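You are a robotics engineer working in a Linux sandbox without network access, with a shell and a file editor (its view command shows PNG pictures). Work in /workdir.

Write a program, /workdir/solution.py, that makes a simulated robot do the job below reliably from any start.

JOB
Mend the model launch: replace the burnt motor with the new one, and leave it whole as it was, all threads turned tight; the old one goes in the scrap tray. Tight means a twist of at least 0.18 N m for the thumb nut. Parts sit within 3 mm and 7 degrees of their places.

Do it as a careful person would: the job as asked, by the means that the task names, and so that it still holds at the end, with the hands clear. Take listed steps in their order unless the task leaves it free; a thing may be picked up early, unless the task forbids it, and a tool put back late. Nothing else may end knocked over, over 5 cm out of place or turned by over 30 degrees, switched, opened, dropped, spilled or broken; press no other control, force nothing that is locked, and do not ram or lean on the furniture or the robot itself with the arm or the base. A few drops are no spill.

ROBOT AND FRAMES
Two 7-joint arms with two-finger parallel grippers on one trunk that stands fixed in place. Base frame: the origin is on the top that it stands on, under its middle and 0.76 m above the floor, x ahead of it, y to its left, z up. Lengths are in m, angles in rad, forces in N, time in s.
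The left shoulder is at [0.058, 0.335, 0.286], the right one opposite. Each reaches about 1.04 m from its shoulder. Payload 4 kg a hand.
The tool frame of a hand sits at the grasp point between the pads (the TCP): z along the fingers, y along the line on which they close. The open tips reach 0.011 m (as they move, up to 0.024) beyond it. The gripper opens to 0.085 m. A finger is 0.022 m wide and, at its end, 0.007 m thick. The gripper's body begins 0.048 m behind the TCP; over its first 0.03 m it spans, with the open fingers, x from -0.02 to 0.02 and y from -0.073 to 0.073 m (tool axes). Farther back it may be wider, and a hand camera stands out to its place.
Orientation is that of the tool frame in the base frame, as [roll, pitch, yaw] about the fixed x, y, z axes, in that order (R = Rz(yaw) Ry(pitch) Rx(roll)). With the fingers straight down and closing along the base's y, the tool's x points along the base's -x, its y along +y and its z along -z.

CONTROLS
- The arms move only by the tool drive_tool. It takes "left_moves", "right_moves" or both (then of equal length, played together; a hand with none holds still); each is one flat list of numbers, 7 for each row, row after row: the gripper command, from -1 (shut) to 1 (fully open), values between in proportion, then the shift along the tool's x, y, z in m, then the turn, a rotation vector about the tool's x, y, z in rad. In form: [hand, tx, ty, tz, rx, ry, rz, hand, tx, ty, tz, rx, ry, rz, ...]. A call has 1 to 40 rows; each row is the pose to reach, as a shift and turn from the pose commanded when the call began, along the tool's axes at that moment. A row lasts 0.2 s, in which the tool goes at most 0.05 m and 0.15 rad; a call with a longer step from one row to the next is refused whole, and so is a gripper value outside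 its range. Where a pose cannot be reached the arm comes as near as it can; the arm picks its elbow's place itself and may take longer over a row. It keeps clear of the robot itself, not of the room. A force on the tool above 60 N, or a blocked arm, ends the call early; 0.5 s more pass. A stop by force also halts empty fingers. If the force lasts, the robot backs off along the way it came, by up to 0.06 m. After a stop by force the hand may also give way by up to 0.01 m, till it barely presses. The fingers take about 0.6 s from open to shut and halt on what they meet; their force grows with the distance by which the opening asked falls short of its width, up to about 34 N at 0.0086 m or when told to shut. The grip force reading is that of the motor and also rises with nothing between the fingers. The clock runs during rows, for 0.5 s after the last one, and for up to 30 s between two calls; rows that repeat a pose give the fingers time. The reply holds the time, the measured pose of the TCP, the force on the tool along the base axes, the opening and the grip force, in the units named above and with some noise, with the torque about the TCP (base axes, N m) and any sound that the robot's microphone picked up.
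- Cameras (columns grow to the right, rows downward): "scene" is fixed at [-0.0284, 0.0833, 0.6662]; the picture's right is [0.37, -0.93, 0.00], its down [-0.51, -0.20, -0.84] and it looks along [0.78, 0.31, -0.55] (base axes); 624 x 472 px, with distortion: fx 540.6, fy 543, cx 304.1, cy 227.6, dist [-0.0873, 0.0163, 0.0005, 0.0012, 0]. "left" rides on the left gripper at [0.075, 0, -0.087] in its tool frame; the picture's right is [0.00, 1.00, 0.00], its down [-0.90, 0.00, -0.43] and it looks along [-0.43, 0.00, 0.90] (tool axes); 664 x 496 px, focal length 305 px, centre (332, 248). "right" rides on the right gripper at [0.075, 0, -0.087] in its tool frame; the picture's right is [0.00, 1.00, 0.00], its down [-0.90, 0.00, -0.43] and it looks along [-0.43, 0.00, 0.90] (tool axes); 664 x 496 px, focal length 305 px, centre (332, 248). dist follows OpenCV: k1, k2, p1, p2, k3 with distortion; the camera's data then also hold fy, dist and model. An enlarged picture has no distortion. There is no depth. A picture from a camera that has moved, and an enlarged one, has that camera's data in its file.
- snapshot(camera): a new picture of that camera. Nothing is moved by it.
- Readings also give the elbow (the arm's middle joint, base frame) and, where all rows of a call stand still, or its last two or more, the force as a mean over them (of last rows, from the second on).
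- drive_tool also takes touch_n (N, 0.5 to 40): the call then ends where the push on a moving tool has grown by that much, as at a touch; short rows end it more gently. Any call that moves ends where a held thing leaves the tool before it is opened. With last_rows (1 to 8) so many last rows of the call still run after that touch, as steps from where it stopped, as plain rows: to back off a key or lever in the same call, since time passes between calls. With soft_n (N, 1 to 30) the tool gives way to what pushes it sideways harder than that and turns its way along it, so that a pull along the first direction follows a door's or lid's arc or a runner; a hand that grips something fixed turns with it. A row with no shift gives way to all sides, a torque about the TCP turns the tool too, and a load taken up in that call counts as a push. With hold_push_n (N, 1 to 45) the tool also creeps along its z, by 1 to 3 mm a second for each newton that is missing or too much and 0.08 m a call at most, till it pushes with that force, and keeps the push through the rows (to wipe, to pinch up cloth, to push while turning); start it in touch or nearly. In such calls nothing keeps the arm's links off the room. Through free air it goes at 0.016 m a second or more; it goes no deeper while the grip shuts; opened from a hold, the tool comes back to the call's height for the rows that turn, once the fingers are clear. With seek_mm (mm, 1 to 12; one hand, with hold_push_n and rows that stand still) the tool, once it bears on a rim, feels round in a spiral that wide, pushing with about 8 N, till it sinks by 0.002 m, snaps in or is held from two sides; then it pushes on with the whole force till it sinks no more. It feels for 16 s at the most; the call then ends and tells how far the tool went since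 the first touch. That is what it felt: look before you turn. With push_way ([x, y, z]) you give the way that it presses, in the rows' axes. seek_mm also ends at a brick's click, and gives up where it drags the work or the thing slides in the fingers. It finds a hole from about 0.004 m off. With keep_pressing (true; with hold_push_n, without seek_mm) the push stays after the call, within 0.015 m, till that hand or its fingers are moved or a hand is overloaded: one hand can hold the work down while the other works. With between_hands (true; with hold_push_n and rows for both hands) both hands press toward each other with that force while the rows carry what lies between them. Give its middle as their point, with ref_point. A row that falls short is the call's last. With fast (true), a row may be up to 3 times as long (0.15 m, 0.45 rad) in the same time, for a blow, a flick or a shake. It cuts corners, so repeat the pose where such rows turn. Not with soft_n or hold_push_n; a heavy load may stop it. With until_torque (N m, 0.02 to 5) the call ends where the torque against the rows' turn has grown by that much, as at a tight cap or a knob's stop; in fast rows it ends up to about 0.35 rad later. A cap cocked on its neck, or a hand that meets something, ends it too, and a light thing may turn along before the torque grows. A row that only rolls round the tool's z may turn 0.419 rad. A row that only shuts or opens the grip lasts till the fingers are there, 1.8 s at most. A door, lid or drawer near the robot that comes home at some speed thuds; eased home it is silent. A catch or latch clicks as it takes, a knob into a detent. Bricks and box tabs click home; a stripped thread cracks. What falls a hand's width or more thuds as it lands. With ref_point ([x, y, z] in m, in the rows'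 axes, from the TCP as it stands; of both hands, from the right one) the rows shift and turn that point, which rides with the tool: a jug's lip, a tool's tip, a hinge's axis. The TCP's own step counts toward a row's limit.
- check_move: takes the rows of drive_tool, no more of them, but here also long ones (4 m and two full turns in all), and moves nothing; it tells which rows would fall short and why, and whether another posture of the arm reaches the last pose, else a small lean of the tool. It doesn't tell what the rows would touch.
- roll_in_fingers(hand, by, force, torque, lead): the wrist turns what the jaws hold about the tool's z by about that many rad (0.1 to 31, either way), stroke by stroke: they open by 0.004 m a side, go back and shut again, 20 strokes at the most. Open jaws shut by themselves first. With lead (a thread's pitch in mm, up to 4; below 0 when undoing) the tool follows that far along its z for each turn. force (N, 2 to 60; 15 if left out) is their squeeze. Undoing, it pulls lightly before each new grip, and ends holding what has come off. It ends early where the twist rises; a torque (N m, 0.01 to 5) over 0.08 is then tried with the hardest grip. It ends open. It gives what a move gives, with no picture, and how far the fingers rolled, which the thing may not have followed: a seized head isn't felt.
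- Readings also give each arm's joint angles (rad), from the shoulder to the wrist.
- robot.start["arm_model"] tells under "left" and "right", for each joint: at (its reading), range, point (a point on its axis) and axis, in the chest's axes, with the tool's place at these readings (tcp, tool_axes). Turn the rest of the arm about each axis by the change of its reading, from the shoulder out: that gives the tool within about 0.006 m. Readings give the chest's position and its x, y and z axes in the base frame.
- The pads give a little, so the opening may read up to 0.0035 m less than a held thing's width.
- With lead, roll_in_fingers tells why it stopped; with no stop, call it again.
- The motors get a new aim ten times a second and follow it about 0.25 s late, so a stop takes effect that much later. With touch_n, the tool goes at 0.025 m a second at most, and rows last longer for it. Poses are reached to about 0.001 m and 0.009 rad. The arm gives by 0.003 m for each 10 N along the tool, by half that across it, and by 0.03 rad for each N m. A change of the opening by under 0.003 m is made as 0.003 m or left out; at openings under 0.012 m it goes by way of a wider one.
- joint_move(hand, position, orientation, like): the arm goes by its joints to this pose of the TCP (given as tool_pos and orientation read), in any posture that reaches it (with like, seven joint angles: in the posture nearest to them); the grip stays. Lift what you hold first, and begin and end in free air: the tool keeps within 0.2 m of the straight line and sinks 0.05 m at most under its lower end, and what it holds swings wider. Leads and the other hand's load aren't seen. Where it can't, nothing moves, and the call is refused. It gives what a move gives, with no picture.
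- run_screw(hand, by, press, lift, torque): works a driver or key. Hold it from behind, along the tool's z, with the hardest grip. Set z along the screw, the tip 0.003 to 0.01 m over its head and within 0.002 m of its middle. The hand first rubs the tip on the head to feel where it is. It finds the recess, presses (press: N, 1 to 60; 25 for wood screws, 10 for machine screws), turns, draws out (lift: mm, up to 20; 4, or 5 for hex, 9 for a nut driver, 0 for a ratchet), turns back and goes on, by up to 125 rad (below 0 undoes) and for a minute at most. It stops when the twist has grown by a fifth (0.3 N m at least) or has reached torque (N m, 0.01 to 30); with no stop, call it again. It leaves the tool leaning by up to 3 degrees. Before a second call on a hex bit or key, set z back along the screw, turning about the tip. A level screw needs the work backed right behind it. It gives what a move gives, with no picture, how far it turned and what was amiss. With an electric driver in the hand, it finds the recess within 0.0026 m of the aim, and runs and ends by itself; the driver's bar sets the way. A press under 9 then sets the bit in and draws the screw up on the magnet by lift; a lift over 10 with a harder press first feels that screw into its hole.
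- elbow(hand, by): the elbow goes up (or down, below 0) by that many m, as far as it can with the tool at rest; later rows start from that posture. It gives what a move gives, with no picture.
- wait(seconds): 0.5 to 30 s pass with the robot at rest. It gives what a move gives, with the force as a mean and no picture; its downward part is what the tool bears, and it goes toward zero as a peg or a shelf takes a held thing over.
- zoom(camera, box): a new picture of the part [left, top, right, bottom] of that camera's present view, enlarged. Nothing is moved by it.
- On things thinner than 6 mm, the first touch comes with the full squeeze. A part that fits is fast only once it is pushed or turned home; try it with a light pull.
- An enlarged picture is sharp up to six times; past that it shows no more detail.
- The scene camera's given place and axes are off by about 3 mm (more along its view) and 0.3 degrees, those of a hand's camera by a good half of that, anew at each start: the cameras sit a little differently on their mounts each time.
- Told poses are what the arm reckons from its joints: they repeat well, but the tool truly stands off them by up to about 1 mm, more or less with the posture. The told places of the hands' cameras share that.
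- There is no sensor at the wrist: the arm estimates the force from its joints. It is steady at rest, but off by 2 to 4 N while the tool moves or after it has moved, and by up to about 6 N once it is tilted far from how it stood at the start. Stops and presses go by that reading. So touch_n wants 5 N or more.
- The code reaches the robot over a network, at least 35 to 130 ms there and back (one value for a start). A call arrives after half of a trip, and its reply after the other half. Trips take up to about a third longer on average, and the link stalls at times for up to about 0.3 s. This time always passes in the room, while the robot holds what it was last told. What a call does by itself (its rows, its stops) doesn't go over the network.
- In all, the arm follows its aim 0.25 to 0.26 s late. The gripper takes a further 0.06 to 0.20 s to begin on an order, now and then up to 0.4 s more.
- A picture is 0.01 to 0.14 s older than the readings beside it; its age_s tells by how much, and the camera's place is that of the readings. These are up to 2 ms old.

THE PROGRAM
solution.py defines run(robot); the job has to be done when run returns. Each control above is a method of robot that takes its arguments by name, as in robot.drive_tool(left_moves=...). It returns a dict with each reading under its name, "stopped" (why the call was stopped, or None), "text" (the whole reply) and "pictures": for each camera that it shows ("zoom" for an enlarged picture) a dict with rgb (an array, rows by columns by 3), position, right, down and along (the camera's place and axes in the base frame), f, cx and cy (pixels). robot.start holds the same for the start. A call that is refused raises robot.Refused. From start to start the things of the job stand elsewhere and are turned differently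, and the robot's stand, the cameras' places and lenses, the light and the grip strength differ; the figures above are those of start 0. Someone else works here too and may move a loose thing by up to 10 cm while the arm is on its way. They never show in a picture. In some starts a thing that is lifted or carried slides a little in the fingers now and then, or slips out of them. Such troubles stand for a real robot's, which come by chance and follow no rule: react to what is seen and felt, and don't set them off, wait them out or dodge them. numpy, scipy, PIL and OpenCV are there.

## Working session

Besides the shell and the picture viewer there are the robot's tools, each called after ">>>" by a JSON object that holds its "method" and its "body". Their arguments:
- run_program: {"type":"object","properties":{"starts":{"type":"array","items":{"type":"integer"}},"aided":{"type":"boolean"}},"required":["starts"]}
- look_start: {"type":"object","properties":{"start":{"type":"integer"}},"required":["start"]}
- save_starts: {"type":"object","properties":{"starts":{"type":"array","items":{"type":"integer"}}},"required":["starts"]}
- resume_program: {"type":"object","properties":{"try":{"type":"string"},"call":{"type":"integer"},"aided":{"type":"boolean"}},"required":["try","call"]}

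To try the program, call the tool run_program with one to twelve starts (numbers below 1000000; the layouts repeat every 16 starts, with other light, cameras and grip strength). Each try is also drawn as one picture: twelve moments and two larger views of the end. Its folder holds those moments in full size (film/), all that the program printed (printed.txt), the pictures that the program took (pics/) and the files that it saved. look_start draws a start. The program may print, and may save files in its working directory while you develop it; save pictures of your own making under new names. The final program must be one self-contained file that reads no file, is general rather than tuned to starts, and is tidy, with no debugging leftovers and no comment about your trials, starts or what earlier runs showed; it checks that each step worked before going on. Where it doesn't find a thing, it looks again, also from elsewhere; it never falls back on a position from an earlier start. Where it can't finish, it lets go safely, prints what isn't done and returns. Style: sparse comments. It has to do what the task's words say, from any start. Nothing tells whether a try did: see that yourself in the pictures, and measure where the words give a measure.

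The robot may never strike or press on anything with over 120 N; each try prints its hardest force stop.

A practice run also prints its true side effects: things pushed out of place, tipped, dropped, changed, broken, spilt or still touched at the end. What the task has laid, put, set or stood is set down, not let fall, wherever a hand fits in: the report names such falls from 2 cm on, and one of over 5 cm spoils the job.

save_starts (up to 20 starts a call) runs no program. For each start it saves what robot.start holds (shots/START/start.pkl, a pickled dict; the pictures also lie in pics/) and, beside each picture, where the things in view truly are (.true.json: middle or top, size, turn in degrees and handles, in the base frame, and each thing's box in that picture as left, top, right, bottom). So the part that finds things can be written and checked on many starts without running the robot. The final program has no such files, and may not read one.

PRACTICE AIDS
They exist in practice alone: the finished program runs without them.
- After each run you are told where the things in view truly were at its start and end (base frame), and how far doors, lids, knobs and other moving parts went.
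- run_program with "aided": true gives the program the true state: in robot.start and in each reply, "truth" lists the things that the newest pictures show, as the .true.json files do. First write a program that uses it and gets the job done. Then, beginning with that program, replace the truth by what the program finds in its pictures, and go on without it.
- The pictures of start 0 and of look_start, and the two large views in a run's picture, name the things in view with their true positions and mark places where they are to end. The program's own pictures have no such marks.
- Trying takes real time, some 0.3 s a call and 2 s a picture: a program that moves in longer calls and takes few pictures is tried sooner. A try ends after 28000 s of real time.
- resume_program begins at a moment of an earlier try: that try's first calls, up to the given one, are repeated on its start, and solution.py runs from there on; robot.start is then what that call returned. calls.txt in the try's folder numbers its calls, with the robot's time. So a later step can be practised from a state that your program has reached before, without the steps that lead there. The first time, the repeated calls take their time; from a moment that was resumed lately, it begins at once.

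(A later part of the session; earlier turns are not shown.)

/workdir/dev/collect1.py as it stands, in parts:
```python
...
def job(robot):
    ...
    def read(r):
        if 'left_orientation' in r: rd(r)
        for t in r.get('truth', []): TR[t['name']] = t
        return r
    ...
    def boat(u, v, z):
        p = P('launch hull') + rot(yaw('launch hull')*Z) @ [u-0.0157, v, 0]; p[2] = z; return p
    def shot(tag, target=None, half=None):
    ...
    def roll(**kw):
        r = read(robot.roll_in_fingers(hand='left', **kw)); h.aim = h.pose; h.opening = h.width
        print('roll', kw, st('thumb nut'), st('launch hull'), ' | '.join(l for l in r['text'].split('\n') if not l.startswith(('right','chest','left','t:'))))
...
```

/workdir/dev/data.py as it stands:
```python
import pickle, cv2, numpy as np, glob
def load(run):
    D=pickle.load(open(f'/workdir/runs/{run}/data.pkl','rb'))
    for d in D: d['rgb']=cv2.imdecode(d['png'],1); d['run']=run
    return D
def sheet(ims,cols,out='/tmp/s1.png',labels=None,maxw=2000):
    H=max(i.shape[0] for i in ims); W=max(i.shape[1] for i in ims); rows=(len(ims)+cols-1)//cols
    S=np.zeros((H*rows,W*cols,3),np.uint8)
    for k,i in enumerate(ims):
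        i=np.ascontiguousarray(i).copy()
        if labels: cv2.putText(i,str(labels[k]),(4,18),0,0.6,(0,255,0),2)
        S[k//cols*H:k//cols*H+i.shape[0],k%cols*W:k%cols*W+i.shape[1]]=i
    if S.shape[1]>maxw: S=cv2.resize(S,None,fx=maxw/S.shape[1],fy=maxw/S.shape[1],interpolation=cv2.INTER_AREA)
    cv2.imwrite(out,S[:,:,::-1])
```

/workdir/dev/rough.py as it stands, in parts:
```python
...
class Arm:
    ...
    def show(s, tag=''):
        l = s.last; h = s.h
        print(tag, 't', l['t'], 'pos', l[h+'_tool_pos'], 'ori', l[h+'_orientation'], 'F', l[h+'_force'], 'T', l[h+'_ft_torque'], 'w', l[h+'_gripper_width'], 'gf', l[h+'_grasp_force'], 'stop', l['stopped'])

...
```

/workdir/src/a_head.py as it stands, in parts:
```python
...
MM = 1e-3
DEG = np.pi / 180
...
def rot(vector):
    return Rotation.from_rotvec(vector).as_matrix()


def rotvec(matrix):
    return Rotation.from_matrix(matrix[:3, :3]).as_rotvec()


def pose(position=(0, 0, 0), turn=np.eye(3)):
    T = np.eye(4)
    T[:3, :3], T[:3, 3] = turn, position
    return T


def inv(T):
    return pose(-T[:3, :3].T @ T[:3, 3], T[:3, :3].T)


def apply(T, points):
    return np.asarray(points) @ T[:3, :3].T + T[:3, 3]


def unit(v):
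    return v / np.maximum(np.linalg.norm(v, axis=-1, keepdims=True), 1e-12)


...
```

View /tmp/s1.png

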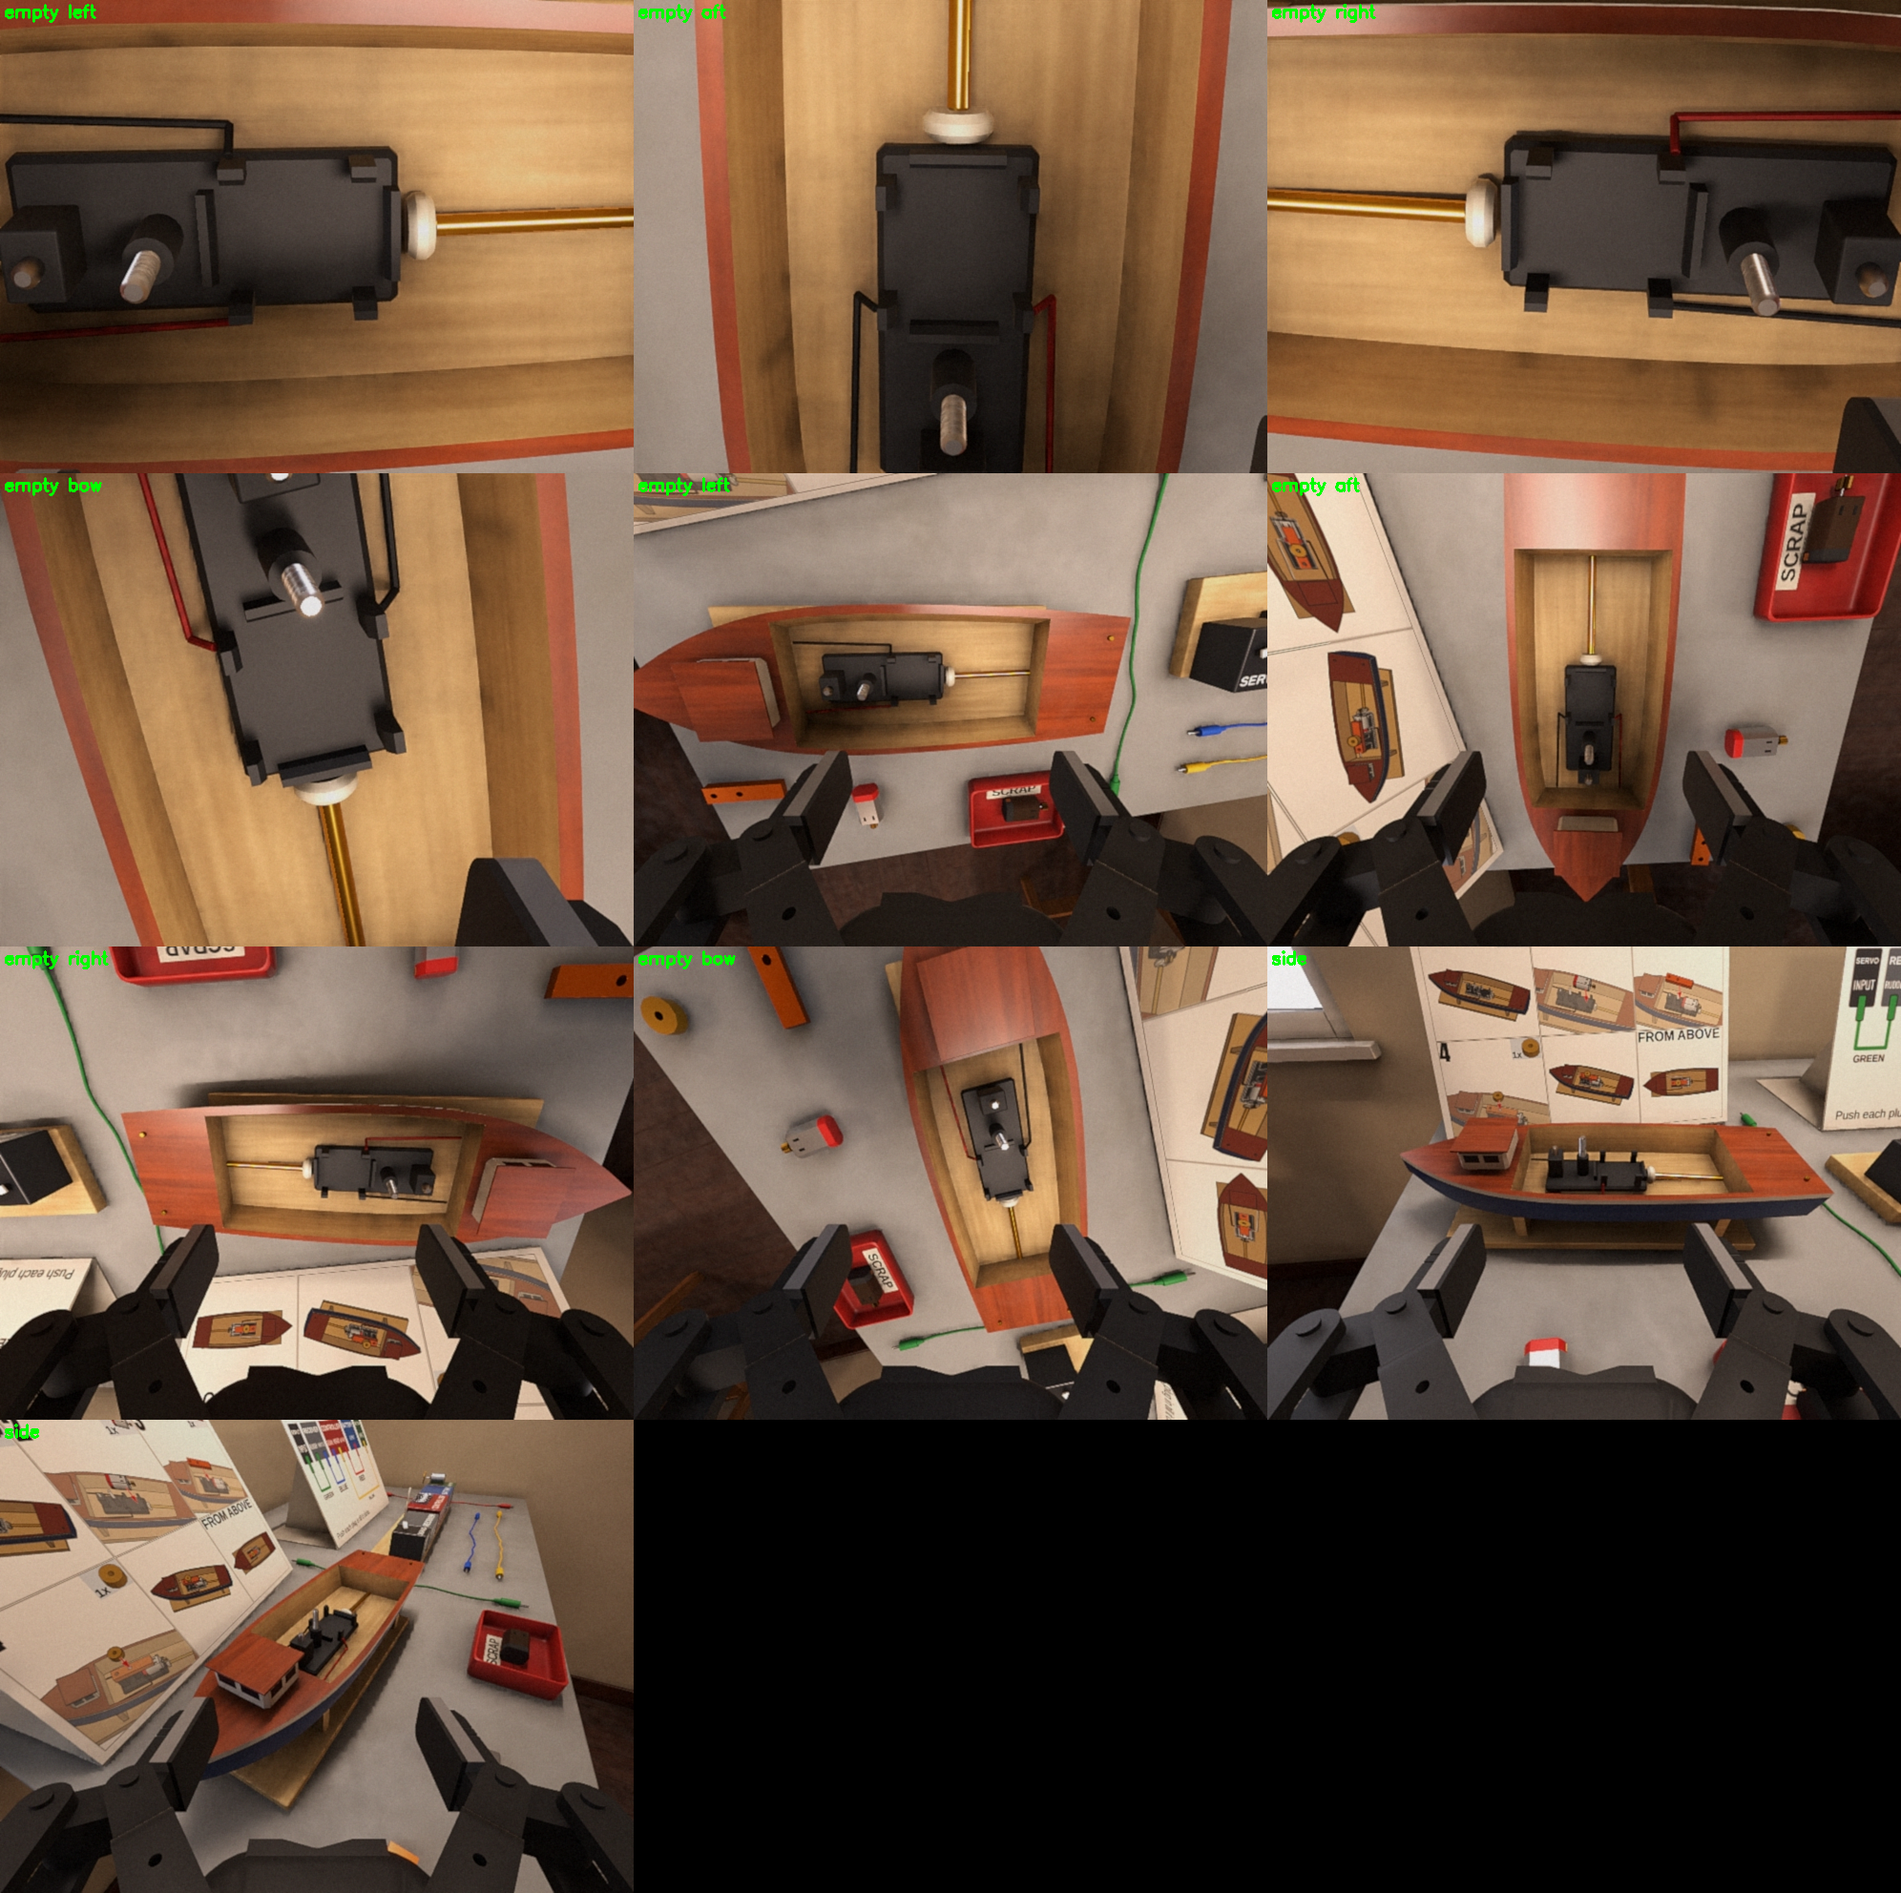

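```bash
cd /workdir
cat > dev/ortho.py <<'EOF'
import sys; sys.path.insert(0,'/workdir/dev'); from data import *
def proj(pic,P):
    d=np.asarray(P)-pic['position']; z=d@pic['along']
    return np.stack([pic['cx']+pic['f']*(d@pic['right'])/z, pic['cy']+pic.get('fy',pic['f'])*(d@pic['down'])/z],-1)
def ortho(pic,o,e1,e2,r1,r2,s=5,gam=0.7,g=10):
    a=np.arange(r1[0]*s,r1[1]*s)/s; b=np.arange(r2[1]*s,r2[0]*s,-1)/s
    P=o+a[None,:,None]*e1*1e-3+b[:,None,None]*e2*1e-3
    uv=proj(pic,P).astype(np.float32)-0.5
    im=cv2.remap(pic['rgb'],uv[...,0],uv[...,1],cv2.INTER_CUBIC)
    im=(255*(im/255.)**gam).astype(np.uint8).copy()
    for x in range(int(np.ceil(r1[0]/g))*g,r1[1],g):
        X=int((x-r1[0])*s); cv2.putText(im,str(x),(X-10,12),0,0.4,(0,255,0),1)
        for y in range(int(np.ceil(r2[0]/g))*g,r2[1],g): cv2.circle(im,(X,int((r2[1]-y)*s)),1,(0,255,0),-1)
    for y in range(int(np.ceil(r2[0]/g))*g,r2[1],g):
        Y=int((r2[1]-y)*s); cv2.putText(im,str(y),(2,Y+4),0,0.4,(0,255,0),1)
    return im
def bframe(d):
    t=d['truth']['launch hull']; y=np.radians(t['yaw']); e1=np.array([np.cos(y),np.sin(y),0]); e2=np.array([-e1[1],e1[0],0])
    o=np.array(t['centre'])-0.0157*e1; o[2]=-0.02
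    return o,e1,e2
EOF
python3 - <<'EOF'
import sys; sys.path.insert(0,'dev'); from ortho import *
D=load('014_start105'); Z=np.array([0,0,1.])
ims=[]
for i in (39,32):
    o,e1,e2=bframe(D[i]); ims.append(ortho(D[i],o+0.078*Z,e1,e2,(-185,215),(-75,75),s=5))
o,e1,e2=bframe(D[34]); ims.append(ortho(D[34],o,e1,Z,(-185,215),(-40,110),s=5))
sheet(ims,1)
EOF
```

```text
(no output)
```

View /tmp/s1.png

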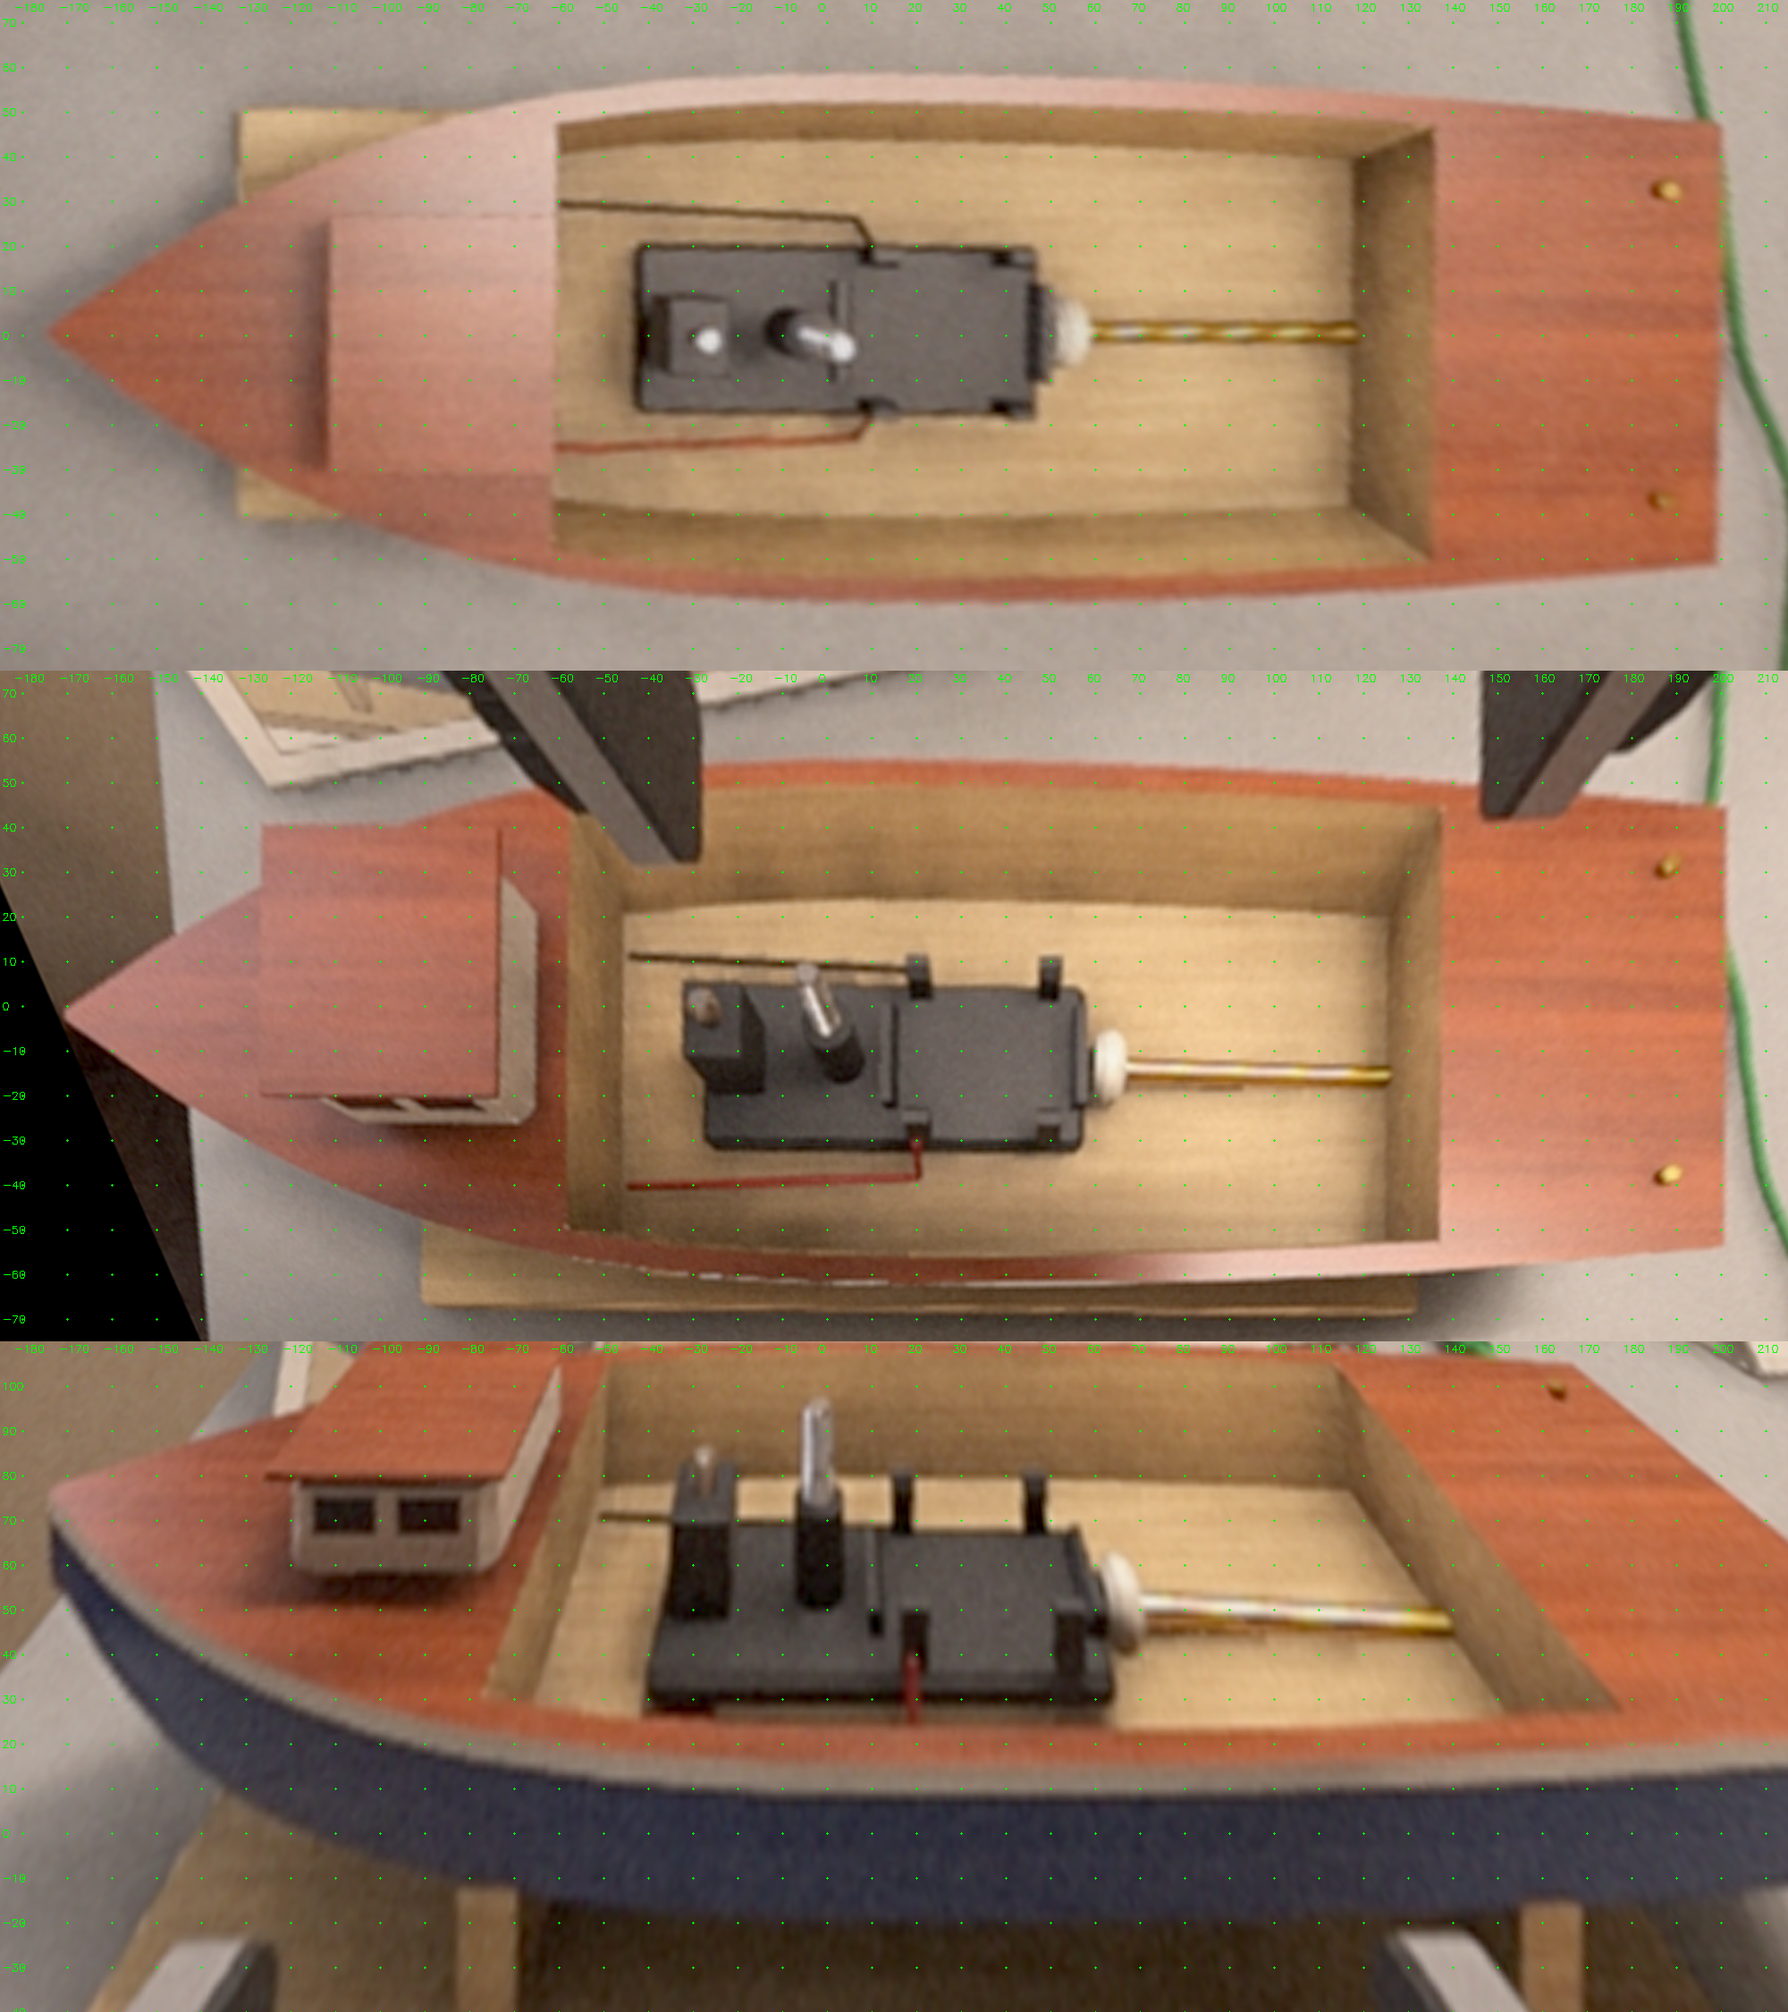

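```bash
cd /workdir; python3 - <<'EOF'
import sys; sys.path.insert(0,'dev'); from ortho import *
ims=[]
D=load('014_start103')
for i in (2,6):
    d=D[i]; T=d['tool']; print(d['width'],d['f'])
    ims.append(ortho(d,T[:3,3]+0.011*T[:3,0],T[:3,1],T[:3,2],(-62,62),(-36,32),s=8,gam=0.5,g=5))
for i in (1,3):
    ims.append(cv2.resize((255*(D[i]['rgb'][220:]/255.)**0.6).astype(np.uint8),None,fx=1.49,fy=1.49,interpolation=cv2.INTER_CUBIC))
sheet(ims,2)
for r in range(100,112):
    d=load(f'014_start{r}')[1]; T=d['tool']; print(np.round(T[:3,:3].T@(d['position']-T[:3,3])*1e3,2),np.round(T[:3,:3].T@d['along'],4),d['f'],d['cx'],d['cy'],d['width'])
EOF
```

```text
0.0853 543.6
0.0304 915.4
[ 74.75   1.24 -86.7 ] [-4.294e-01  9.000e-04  9.031e-01] 304.7 332.0 248.0 0.0853
[ 7.667e+01 -1.000e-02 -8.695e+01] [-4.294e-01  9.000e-04  9.031e-01] 304.7 332.0 248.0 0.0852
[ 75.46  -1.45 -86.9 ] [-0.4287  0.      0.9034] 304.7 332.0 248.0 0.0853
[ 75.26  -1.06 -86.98] [-4.285e-01 -4.000e-04  9.035e-01] 304.7 332.0 248.0 0.0853
[ 75.43   1.66 -86.85] [-4.302e-01  5.000e-04  9.027e-01] 304.7 332.0 248.0 0.0852
[ 74.55   0.67 -87.01] [-4.316e-01 -2.000e-04  9.020e-01] 304.7 332.0 248.0 0.0853
[ 75.15  -1.16 -86.9 ] [-0.4324  0.0016  0.9016] 304.7 332.0 248.0 0.0852
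[ 76.4   -0.13 -86.9 ] [-0.4307 -0.0022  0.9025] 304.7 332.0 248.0 0.0853
[ 76.13  -0.39 -86.85] [-4.309e-01 -4.000e-04  9.025e-01] 304.7 332.0 248.0 0.0852
[ 75.38  -1.76 -86.55] [-4.318e-01  5.000e-04  9.020e-01] 304.7 332.0 248.0 0.0853
[ 75.23   1.19 -87.05] [-4.297e-01  4.000e-04  9.030e-01] 304.7 332.0 248.0 0.0851
[ 7.685e+01  7.000e-02 -8.679e+01] [-4.303e-01 -6.000e-04  9.028e-01] 304.7 332.0 248.0 0.0852
```

View /tmp/s1.png

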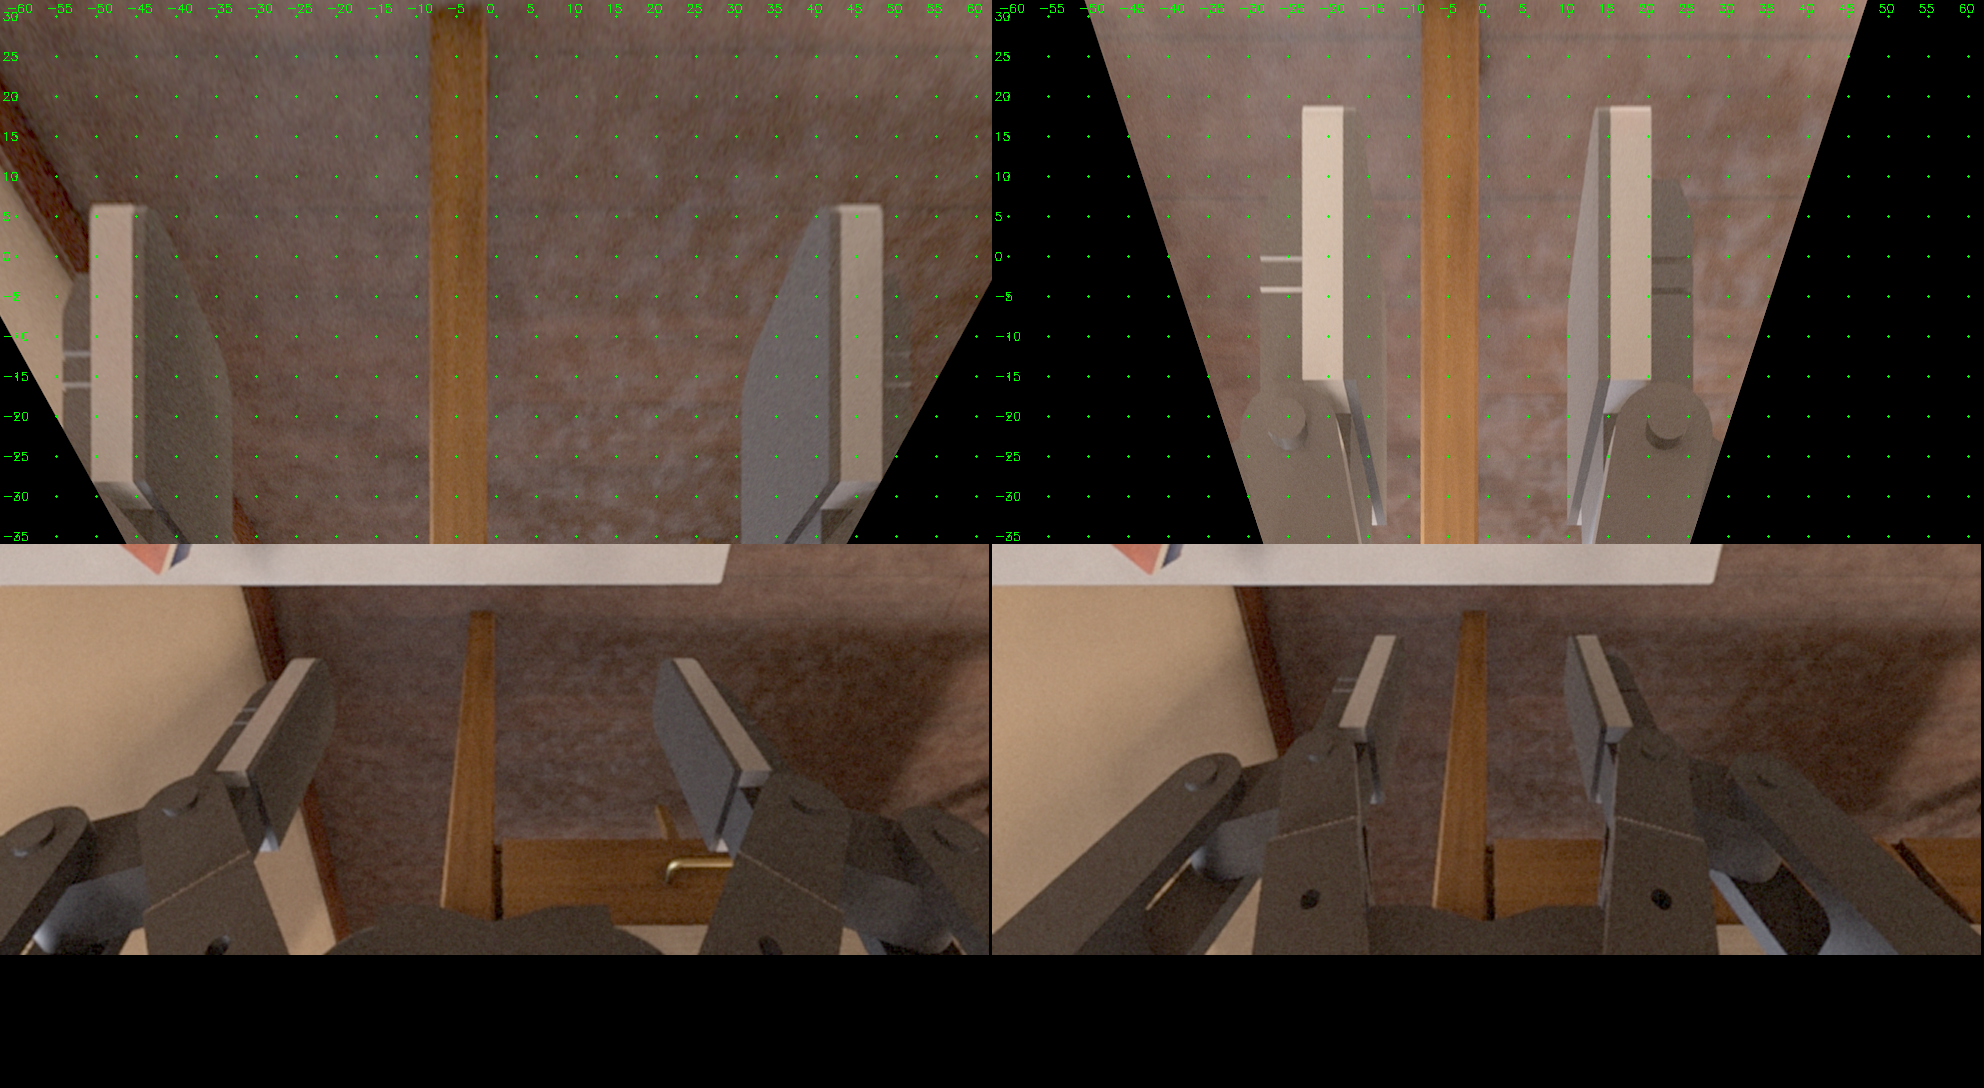

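```bash
cd /workdir; cat > src/b_shape.py <<'EOF'
# ---------------------------------------------------------------- shapes

def ring(radius, z, count=12, x=0.0, y=0.0):
    a = np.arange(count) * 2 * np.pi / count
    return np.stack([x + radius * np.cos(a), y + radius * np.sin(a), np.full(count, float(z))], 1)


def rectangle(x0, x1, y0, y1, z, corner=0.0):
    if not corner:
        return np.array([[x0, y0, z], [x1, y0, z], [x1, y1, z], [x0, y1, z]], float)
    c = corner
    return np.array([[x0 + c, y0, z], [x1 - c, y0, z], [x1, y0 + c, z], [x1, y1 - c, z],
                     [x1 - c, y1, z], [x0 + c, y1, z], [x0, y1 - c, z], [x0, y0 + c, z]], float)


def along_x(points):
    return np.roll(points, 1, axis=1)


class Shape:
    """Convex solids, with points along the edges that show as lines and points over the faces."""

    def __init__(self, spacing):
        self.spacing = spacing
        self.faces, self.lines, self.patches = [], [], []

    def line(self, a, b, normal, other=None, smooth=False):
        """An edge between two faces; a smooth one shows only where it is the outline."""
        a, b = np.array(a, float), np.array(b, float)
        count = int(np.linalg.norm(b - a) / self.spacing + 0.52)
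        other = normal if other is None else other
        for s in (np.arange(max(count, 1)) + 0.5) / max(count, 1):
            self.lines.append([*(a + s * (b - a)) * MM, *unit(b - a), *normal, *other, smooth])

    def chain(self, points, normal, other=None, closed=True):
        for a, b in zip(points, np.roll(points, -1, axis=0) if closed else points[1:]):
            self.line(a, b, normal, other)

    def loft(self, low, high, edges='low high side', colour=None):
        """The solid between two polygons that have the same number of corners."""
        low, high = np.array(low, float), np.array(high, float)
        corners = np.vstack([low, high])
        count = len(low)
        polygons = [np.array([low[i - 1], low[i], high[i], high[i - 1]]) for i in range(count)] + [low, high]
        normals = np.array([unit(np.cross(p, np.roll(p, -1, axis=0)).sum(0)) for p in polygons])
        normals *= np.sign([n @ (p.mean(0) - corners.mean(0)) for n, p in zip(normals, polygons)])[:, None]
        self.faces.append(np.c_[normals, (corners @ normals.T).max(0) * MM])
        for i in range(count):
            if 'low' in edges:
                self.line(low[i - 1], low[i], normals[i], normals[-2], 'rims' in edges)
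            if 'high' in edges:
                self.line(high[i - 1], high[i], normals[i], normals[-1], 'rims' in edges)
            if 'side' in edges:
                following = normals[(i + 1) % count]
                self.line(low[i], high[i], normals[i], following, 'rims' in edges or normals[i] @ following > 0.78)
        for polygon, normal in zip(polygons, normals):
            for point in spread(polygon, 2 * self.spacing):
                self.patches.append([*point * MM, *normal, -1 if colour is None else colour])

    def box(self, x0, x1, y0, y1, z0, z1, **options):
        self.loft(rectangle(x0, x1, y0, y1, z0), rectangle(x0, x1, y0, y1, z1), **options)

    def finish(self):
        lines, patches = np.reshape(self.lines, (-1, 13)), np.reshape(self.patches, (-1, 7))
        self.points, self.tangents, self.normals, self.others = np.split(lines[:, :12], 4, axis=1)
        self.smooth = lines[:, 12] > 0
        self.planes = np.vstack(self.faces)
        self.starts = np.cumsum([0] + [len(f) for f in self.faces[:-1]])
        patches = patches[self.distance(patches[:, :3] + 0.3 * MM * patches[:, 3:6]) > 0]
        self.skin, self.skin_normals, self.skin_colours = patches[:, :3], patches[:, 3:6], patches[:, 6].astype(int)
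        self.hull = np.vstack([self.points, self.skin])
        self.radius = float(np.linalg.norm(self.hull, axis=1).max())
        return self

    def distance(self, points):
        """How far points lie outside the shape; never more than the true distance."""
        heights = points @ self.planes[:, :3].T - self.planes[:, 3]
        return np.maximum.reduceat(heights, self.starts, axis=-1).min(-1)

    def hides(self, points, eye):
        near = points @ self.planes[:, :3].T - self.planes[:, 3] + 0.3 * MM
        slope = self.planes[:, :3] @ eye - self.planes[:, 3] + 0.3 * MM - near
        crossing = -near / np.where(np.abs(slope) < 1e-9, 1e-9, slope)
        enter = np.maximum.reduceat(np.where(slope < 0, crossing, 0), self.starts, axis=1)
        leave = np.minimum.reduceat(np.where(slope < 0, 1, crossing), self.starts, axis=1)
        return (np.minimum(leave, 1) > np.maximum(enter, 0)).any(1)

    def facing(self, eye):
        rays = eye - self.points
        first, second = (rays * self.normals).sum(1) > 0, (rays * self.others).sum(1) > 0
        return np.where(self.smooth, first != second, first | second)


def spread(polygon, spacing):
    """Points spread over a flat convex polygon."""
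    middle = polygon.mean(0)
    if len(polygon) == 4:
        a, b, c, d = polygon
        counts = [int(np.linalg.norm(q - a) / spacing) + 1 for q in (b, d)]
        s, t = [((np.arange(n) + 0.5) / n) for n in counts]
        return [(1 - v) * (a + u * (b - a)) + v * (d + u * (c - d)) for u in s for v in t]
    size = np.linalg.norm(polygon - middle, axis=1).max()
    return middle + 0.62 * (polygon - middle)[::1 if size > spacing else 4]


EOF
cat > src/c_view.py <<'EOF'
# ---------------------------------------------------------------- seeing

class View:
    """A picture, with the camera's pose and what is known to stand in front of it."""

    def __init__(self, picture, camera, blockers=()):
        self.rgb = picture['rgb']
        self.camera = camera
        self.eye = camera[:3, 3]
        self.f = picture['f']
        self.centre = np.array([picture['cx'], picture['cy']]) - 0.5
        self.size = np.array(self.rgb.shape[1::-1])
        self.blockers = list(blockers)
        self.image = (self.rgb.astype(np.float32) / 255) ** 0.7
        self.cache = {}

    def project(self, points):
        local = (points - self.eye) @ self.camera[:3, :3]
        depth = np.maximum(local[..., 2], 1e-3)
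        return self.centre + self.f * local[..., :2] / depth[..., None], depth

    def shows(self, points, blockers=()):
        pixels, depth = self.project(points)
        seen = (pixels > 3).all(1) & (pixels < self.size - 4).all(1) & (depth > 0.02)
        for shape, T in itertools.chain(self.blockers, blockers):
            if seen.any():
                back = inv(T)
                seen[seen] = ~shape.hides(apply(back, points[seen]), apply(back, self.eye))
        return seen

    def gradient(self, blur):
        """The colour gradients at this blur, and how steep one must be to stand out from the grain."""
        if blur not in self.cache:
            smooth = cv2.GaussianBlur(self.image, (0, 0), blur)
            gx, gy = [cv2.Sobel(smooth, cv2.CV_32F, *d, scale=blur / 8) for d in ((1, 0), (0, 1))]
            grain = np.median(np.sqrt((gx[::4, ::4] ** 2 + gy[::4, ::4] ** 2).sum(2)))
            self.cache[blur] = gx, gy, max(2.2 * grain, 0.007)
        return self.cache[blur]

    def edges(self, points, tangents, reach):
        """For each edge point: how far across it the picture's edge lies, how plain that is, and which way."""
        pixels, depth = self.project(points)
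        run = unit(self.project(points + 1e-4 * tangents)[0] - pixels)
        across = run[:, ::-1] * [-1, 1]
        scale = self.f / depth
        reach = np.maximum(reach * scale, 1.3)
        blur = 0.8 if np.median(reach) < 5 else 1.4 if np.median(reach) < 14 else 2.5
        gx, gy, grain = self.gradient(blur)
        count = int(np.clip(1.5 * reach.max() / blur, 3, 20))
        steps = np.arange(-count - 1, count + 2) / count
        grid = pixels[:, None] + (reach[:, None] * steps)[..., None] * across[:, None]
        grids = [(grid + shift * blur * run[:, None]).astype(np.float32) for shift in (-1.5, 0, 1.5)]
        gx, gy = [sum(cv2.remap(g, at, None, cv2.INTER_LINEAR) for at in grids) / 3 for g in (gx, gy)]
        nx, ny = across[:, 0, None, None], across[:, 1, None, None]
        steep = np.linalg.norm(gx * nx + gy * ny, axis=2)
        askew = np.linalg.norm(gx * ny - gy * nx, axis=2)
        before, here, after = steep[:, :-2], steep[:, 1:-1], steep[:, 2:]
        clear = np.maximum(here - 1.5 * askew[:, 1:-1], 0) * ((here >= before) & (here > after))
        plain = clear ** 2 / (clear ** 2 + grain ** 2)
        best = (plain * (clear + 1e-9) ** 0.15 * (1 - 0.5 * steps[1:-1] ** 2)).argmax(1)
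        pick = np.arange(len(points)), best
        bend = np.minimum((before + after - 2 * here)[pick], -1e-9)
        offset = (steps[1:-1][best] + np.clip(0.5 * (before - after)[pick] / bend, -0.5, 0.5) / count) * reach
        ray = (pixels - self.centre) / self.f
        way = np.c_[across, -(across * ray).sum(1)] @ self.camera[:3, :3].T
        return offset / scale, plain[pick], way, reach / scale


def visible_edges(shape, T, view, blockers):
    """The edge points of a shape that a view shows, and the share that they are of those facing it."""
    facing = np.flatnonzero(shape.facing(apply(inv(T), view.eye)))
    points = apply(T, shape.points[facing])
    facing = facing[~shape.hides(shape.points[facing], apply(inv(T), view.eye))]
    seen = facing[view.shows(apply(T, shape.points[facing]), blockers)]
    return seen, len(seen) / max(len(facing), 1)


def fit(shape, T, views, slack, blockers=(), reaches=(4, 2.5, 1.5, 1, 0.6, 0.6), axes=np.eye(3), prior=None):
    """Moves a shape till its edges lie on the pictures' edges.

    slack says how far it may shift (mm) and turn (degrees) along the given axes.
    """
    prior = T if prior is None else prior
    frame = np.kron(np.eye(2), axes)
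    stiffness = frame @ np.diag((np.array(slack) * ([MM] * 3 + [DEG] * 3)) ** -2.0) @ frame.T
    for turn, reach in enumerate(reaches):
        if turn % 2 == 0:
            seen = [visible_edges(shape, T, view, blockers)[0] for view in views]
        rows = []
        for view, which in zip(views, seen):
            if len(which) > 3:
                points = apply(T, shape.points[which])
                offset, plain, way, span = view.edges(points, shape.tangents[which] @ T[:3, :3].T, reach * MM)
                rows.append(np.c_[way, np.cross(points - T[:3, 3], way), offset, plain, span])
        if not rows:
            break
        rows = np.vstack(rows)
        J, offset, plain, span = rows[:, :6], *rows[:, 6:].T
        away = np.r_[prior[:3, 3] - T[:3, 3], rotvec(prior[:3, :3] @ T[:3, :3].T)]
        step = np.zeros(6)
        for width in (1.0, 0.5, 0.3):
            weight = plain / (1 + ((offset - J @ step) / (width * span)) ** 2) ** 2
            weight *= min(1, 60 / len(J)) / (0.25 * span) ** 2
            step = np.linalg.solve(J.T * weight @ J + stiffness, J.T @ (weight * offset) + stiffness @ away)
        T = pose(T[:3, 3] + step[:3], rot(step[3:]) @ T[:3, :3])
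    return T


def support(shape, T, views, blockers=()):
    """The share of a shape's visible edges that the pictures bear out, and how much of it they show."""
    total = count = shown = 0
    for view in views:
        which, share = visible_edges(shape, T, view, blockers)
        if len(which) > 3:
            offset, plain, _, span = view.edges(apply(T, shape.points[which]),
                                                shape.tangents[which] @ T[:3, :3].T, 0.7 * MM)
            total += (plain * np.clip(1.6 - 1.2 * np.abs(offset) / span, 0, 1)).sum()
            count += len(which)
            shown = max(shown, share)
    return total / max(count, 1), shown


EOF
sed -i '/^    points = apply(T, shape.points\[facing\])$/d' src/c_view.py
cat > dev/lib.py <<'EOF'
import sys, types, os; sys.path.insert(0,'/workdir/dev')
from data import *
def build(parts):
    m=types.ModuleType('S'); src=''.join(open(f'/workdir/src/{p}.py').read() for p in parts)
    open('/tmp/S_src.py','w').write(src); exec(compile(src,'/tmp/S_src.py','exec'),m.__dict__); return m
def told(d,S):
    R=np.array([d['right'],d['down'],d['along']]).T; u,_,v=np.linalg.svd(R); return S.pose(d['position'],u@v)
def draw(S,view,items,blockers=(),gam=0.7,k=1,dots=True):
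    im=(255*(view.rgb/255.)**gam).astype(np.uint8)
    if k!=1: im=cv2.resize(im,None,fx=k,fy=k,interpolation=cv2.INTER_CUBIC)
    im=np.ascontiguousarray(im)
    for shape,T,col in items:
        w,_=S.visible_edges(shape,T,view,blockers); P=S.apply(T,shape.points[w]); t=shape.tangents[w]@T[:3,:3].T*shape.spacing*0.25e-3
        a=(view.project(P-t)[0]+0.5)*k-0.5; b=(view.project(P+t)[0]+0.5)*k-0.5
        for p,q in zip(a,b): cv2.line(im,tuple(np.int32(p*16)),tuple(np.int32(q*16)),col,1,cv2.LINE_AA,4)
    return im
EOF
cat > dev/t_fing.py <<'EOF'
from lib import *
S=build(['a_head','b_shape','c_view']); from numpy import *
def marks(w=85.2,x=11,a=1.55,b=6.75,z0=-27.8,z1=6.5):
    s=S.Shape(1.5)
    for k in (-1,1):
        s.chain(S.along_x(S.rectangle(k*(w/2+a),k*(w/2+b),z0,z1,x)),S.X)
    s.box(-1,0,-1,1,-100,-99,edges=''); return s.finish()
M=marks()
for r in range(100,112):
    D=load(f'014_start{r}'); out=[]
    for i in (0,1,2,7,8,9,10):
        d=D[i]; mount=S.inv(d['tool'])@told(d,S); v=S.View(d,mount)
        C=S.fit(M,eye(4),[v],(2,2,2,.15,.15,.15),reaches=(3,2,1.2,.8,.5,.5)); m=S.inv(C)@mount
        out.append(f"{np.round(C[:3,3]*1e3,1)}{S.support(M,C,[v])[0]:.2f}")
    print(r,np.round((mount[:3,3]-[.075,0,-.087])*1e3,1),' '.join(out))
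EOF
cd dev; time python3 t_fing.py
```

```text
Traceback (most recent call last):
  File "/workdir/dev/t_fing.py", line 10, in <module>
    D=load(f'014_start{r}'); out=[]
FileNotFoundError: [Errno 2] No such file or directory: '014_start100'

real	0m0.596s
user	0m0.601s
sys	0m0.088s
```

```bash
cd /workdir/dev; sed -i 's/; from numpy import \*//; s/S.fit(M,eye(4)/S.fit(M,np.eye(4)/' t_fing.py; time python3 t_fing.py | tr -s ' '
```

```text
100 [-0.2 -1.3 0.1] [ 0.8 -0.4 -0.2]0.97 [ 1.9 0.9 -0.1]0.98 [ 1.9 0.8 -0.1]0.99 [ 1.1 -0.5 -0.6]0.95 [ 2.3 0.8 -0.2]0.95 [-0.1 1.5 2.5]0.70 [-1.7 0.6 2.8]0.69
101 [-1.4 0.9 0.1] [-2.6 0.3 -1.2]0.99 [-0.7 -1.1 -1.5]0.97 [-0.7 -1.1 -1.5]0.98 [-1.5 -0.3 0. ]0.94 [-1.3 -1.3 -1.5]0.97 [-0.1 -1.1 2.9]0.49 [-1.5 1.2 0. ]0.50
102 [-1.5 0.6 0.2] [-0.7 -1.7 2.9]0.41 [ 1.3 -0.1 2. ]0.54 [ 1.4 -0.1 1.9]0.59 [-0.4 -1.2 1.9]0.42 [ 2.6 -0.6 0.6]0.63 [ 1. -0.6 0.4]0.64 [0.4 1.2 0.4]0.62
103 [-1.4 0.9 0.4] [ 1.2 0.3 -0. ]0.95 [ 0.2 -1.3 -0.5]0.96 [ 0.2 -1.2 -0.4]0.96 [ 1.3 0.5 -0.3]0.92 [ 0.4 -1.6 0.1]0.92 [-1.9 -0.5 -1.6]0.91 [-1.7 0.9 -0.4]0.91
104 [-1. -1.1 0.2] [-2.1 -0.7 1.6]0.96 [0.2 0.6 1.5]0.97 [0.1 0.6 1.4]0.97 [-1.7 -0.6 1.9]0.95 [0.2 0.5 1.7]0.96 [ 1.3 -1.5 2.3]0.95 [ 0.9 -0.6 -0.4]0.60
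105 [ 1. -0.5 0.1] [-1.2 -0.7 4. ]0.97 [-1.1 0.8 4.2]0.95 [-1.1 0.8 4.3]0.97 [-0.5 -1.2 1.3]0.75 [-1.4 0.5 3.6]0.93 [0.1 1. 3.7]0.89 [ 0.4 -0.2 0.7]0.77
106 [1. 1.1 0.6] [-0.2 -0.5 3.1]0.99 [-1.1 -1.5 2.8]0.99 [-1.1 -1.5 2.7]0.99 [ 0.6 -0.8 -0.3]0.78 [ 0.2 -0.1 -0.6]0.61 [-2.2 0.1 3.1]0.95 [-0.1 0.8 3.8]0.95
107 [-0.8 -0.7 0.1] [0.1 0.4 3.7]0.98 [ 1.3 -1. -0. ]0.77 [ 1.3 -1. 3.4]0.96 [-0.3 0.4 4.1]0.95 [ 0.9 -0.8 4.1]0.97 [-0.1 -1.7 3.9]0.94 [-1.2 -1.3 3.8]0.96
108 [-1.3 0.9 -0.1] [-0.1 1. 2. ]0.98 [ 0.5 -0.5 2. ]0.96 [ 0.5 -0.4 2. ]0.97 [-0.1 1. 2.1]0.92 [ 0.7 -0.3 1.7]0.96 [-0.9 -1. 1.8]0.96 [-1.8 0.8 1.8]0.96
109 [-1.5 1. 0.1] [2.2 1.3 0.5]0.97 [ 0.9 -0.9 1. ]0.94 [ 0.9 -0.9 0.9]0.96 [2.4 0.9 1.8]0.92 [ 0.7 -0.7 1. ]0.98 [-1.3 0.6 1. ]0.93 [ 1.3 0.5 -0.9]0.59
110 [-0.6 -1.2 -0.2] [ 1.4 -0.8 -0.5]0.97 [ 3.1 0.1 -0.7]0.90 [ 2.1 -0.6 0.5]0.73 [ 1.4 -0.8 -0.2]0.95 [ 3.1 0.1 -0.5]0.96 [ 1. 1.3 -0.6]0.60 [-1.2 0.1 2.4]0.68
111 [-1.4 0.4 -0.5] [-1.4 0.2 3.6]0.97 [ 0.4 -1.4 3.7]0.92 [ 0.4 -1.4 3.7]0.96 [-0.8 -0.1 3.3]0.95 [ 0.3 -1.9 3. ]0.93 [ 0.1 -1.2 -0.4]0.60 [-0.7 0.5 -0.6]0.60
real	0m7.151s
user	0m7.047s
sys	0m0.263s
```

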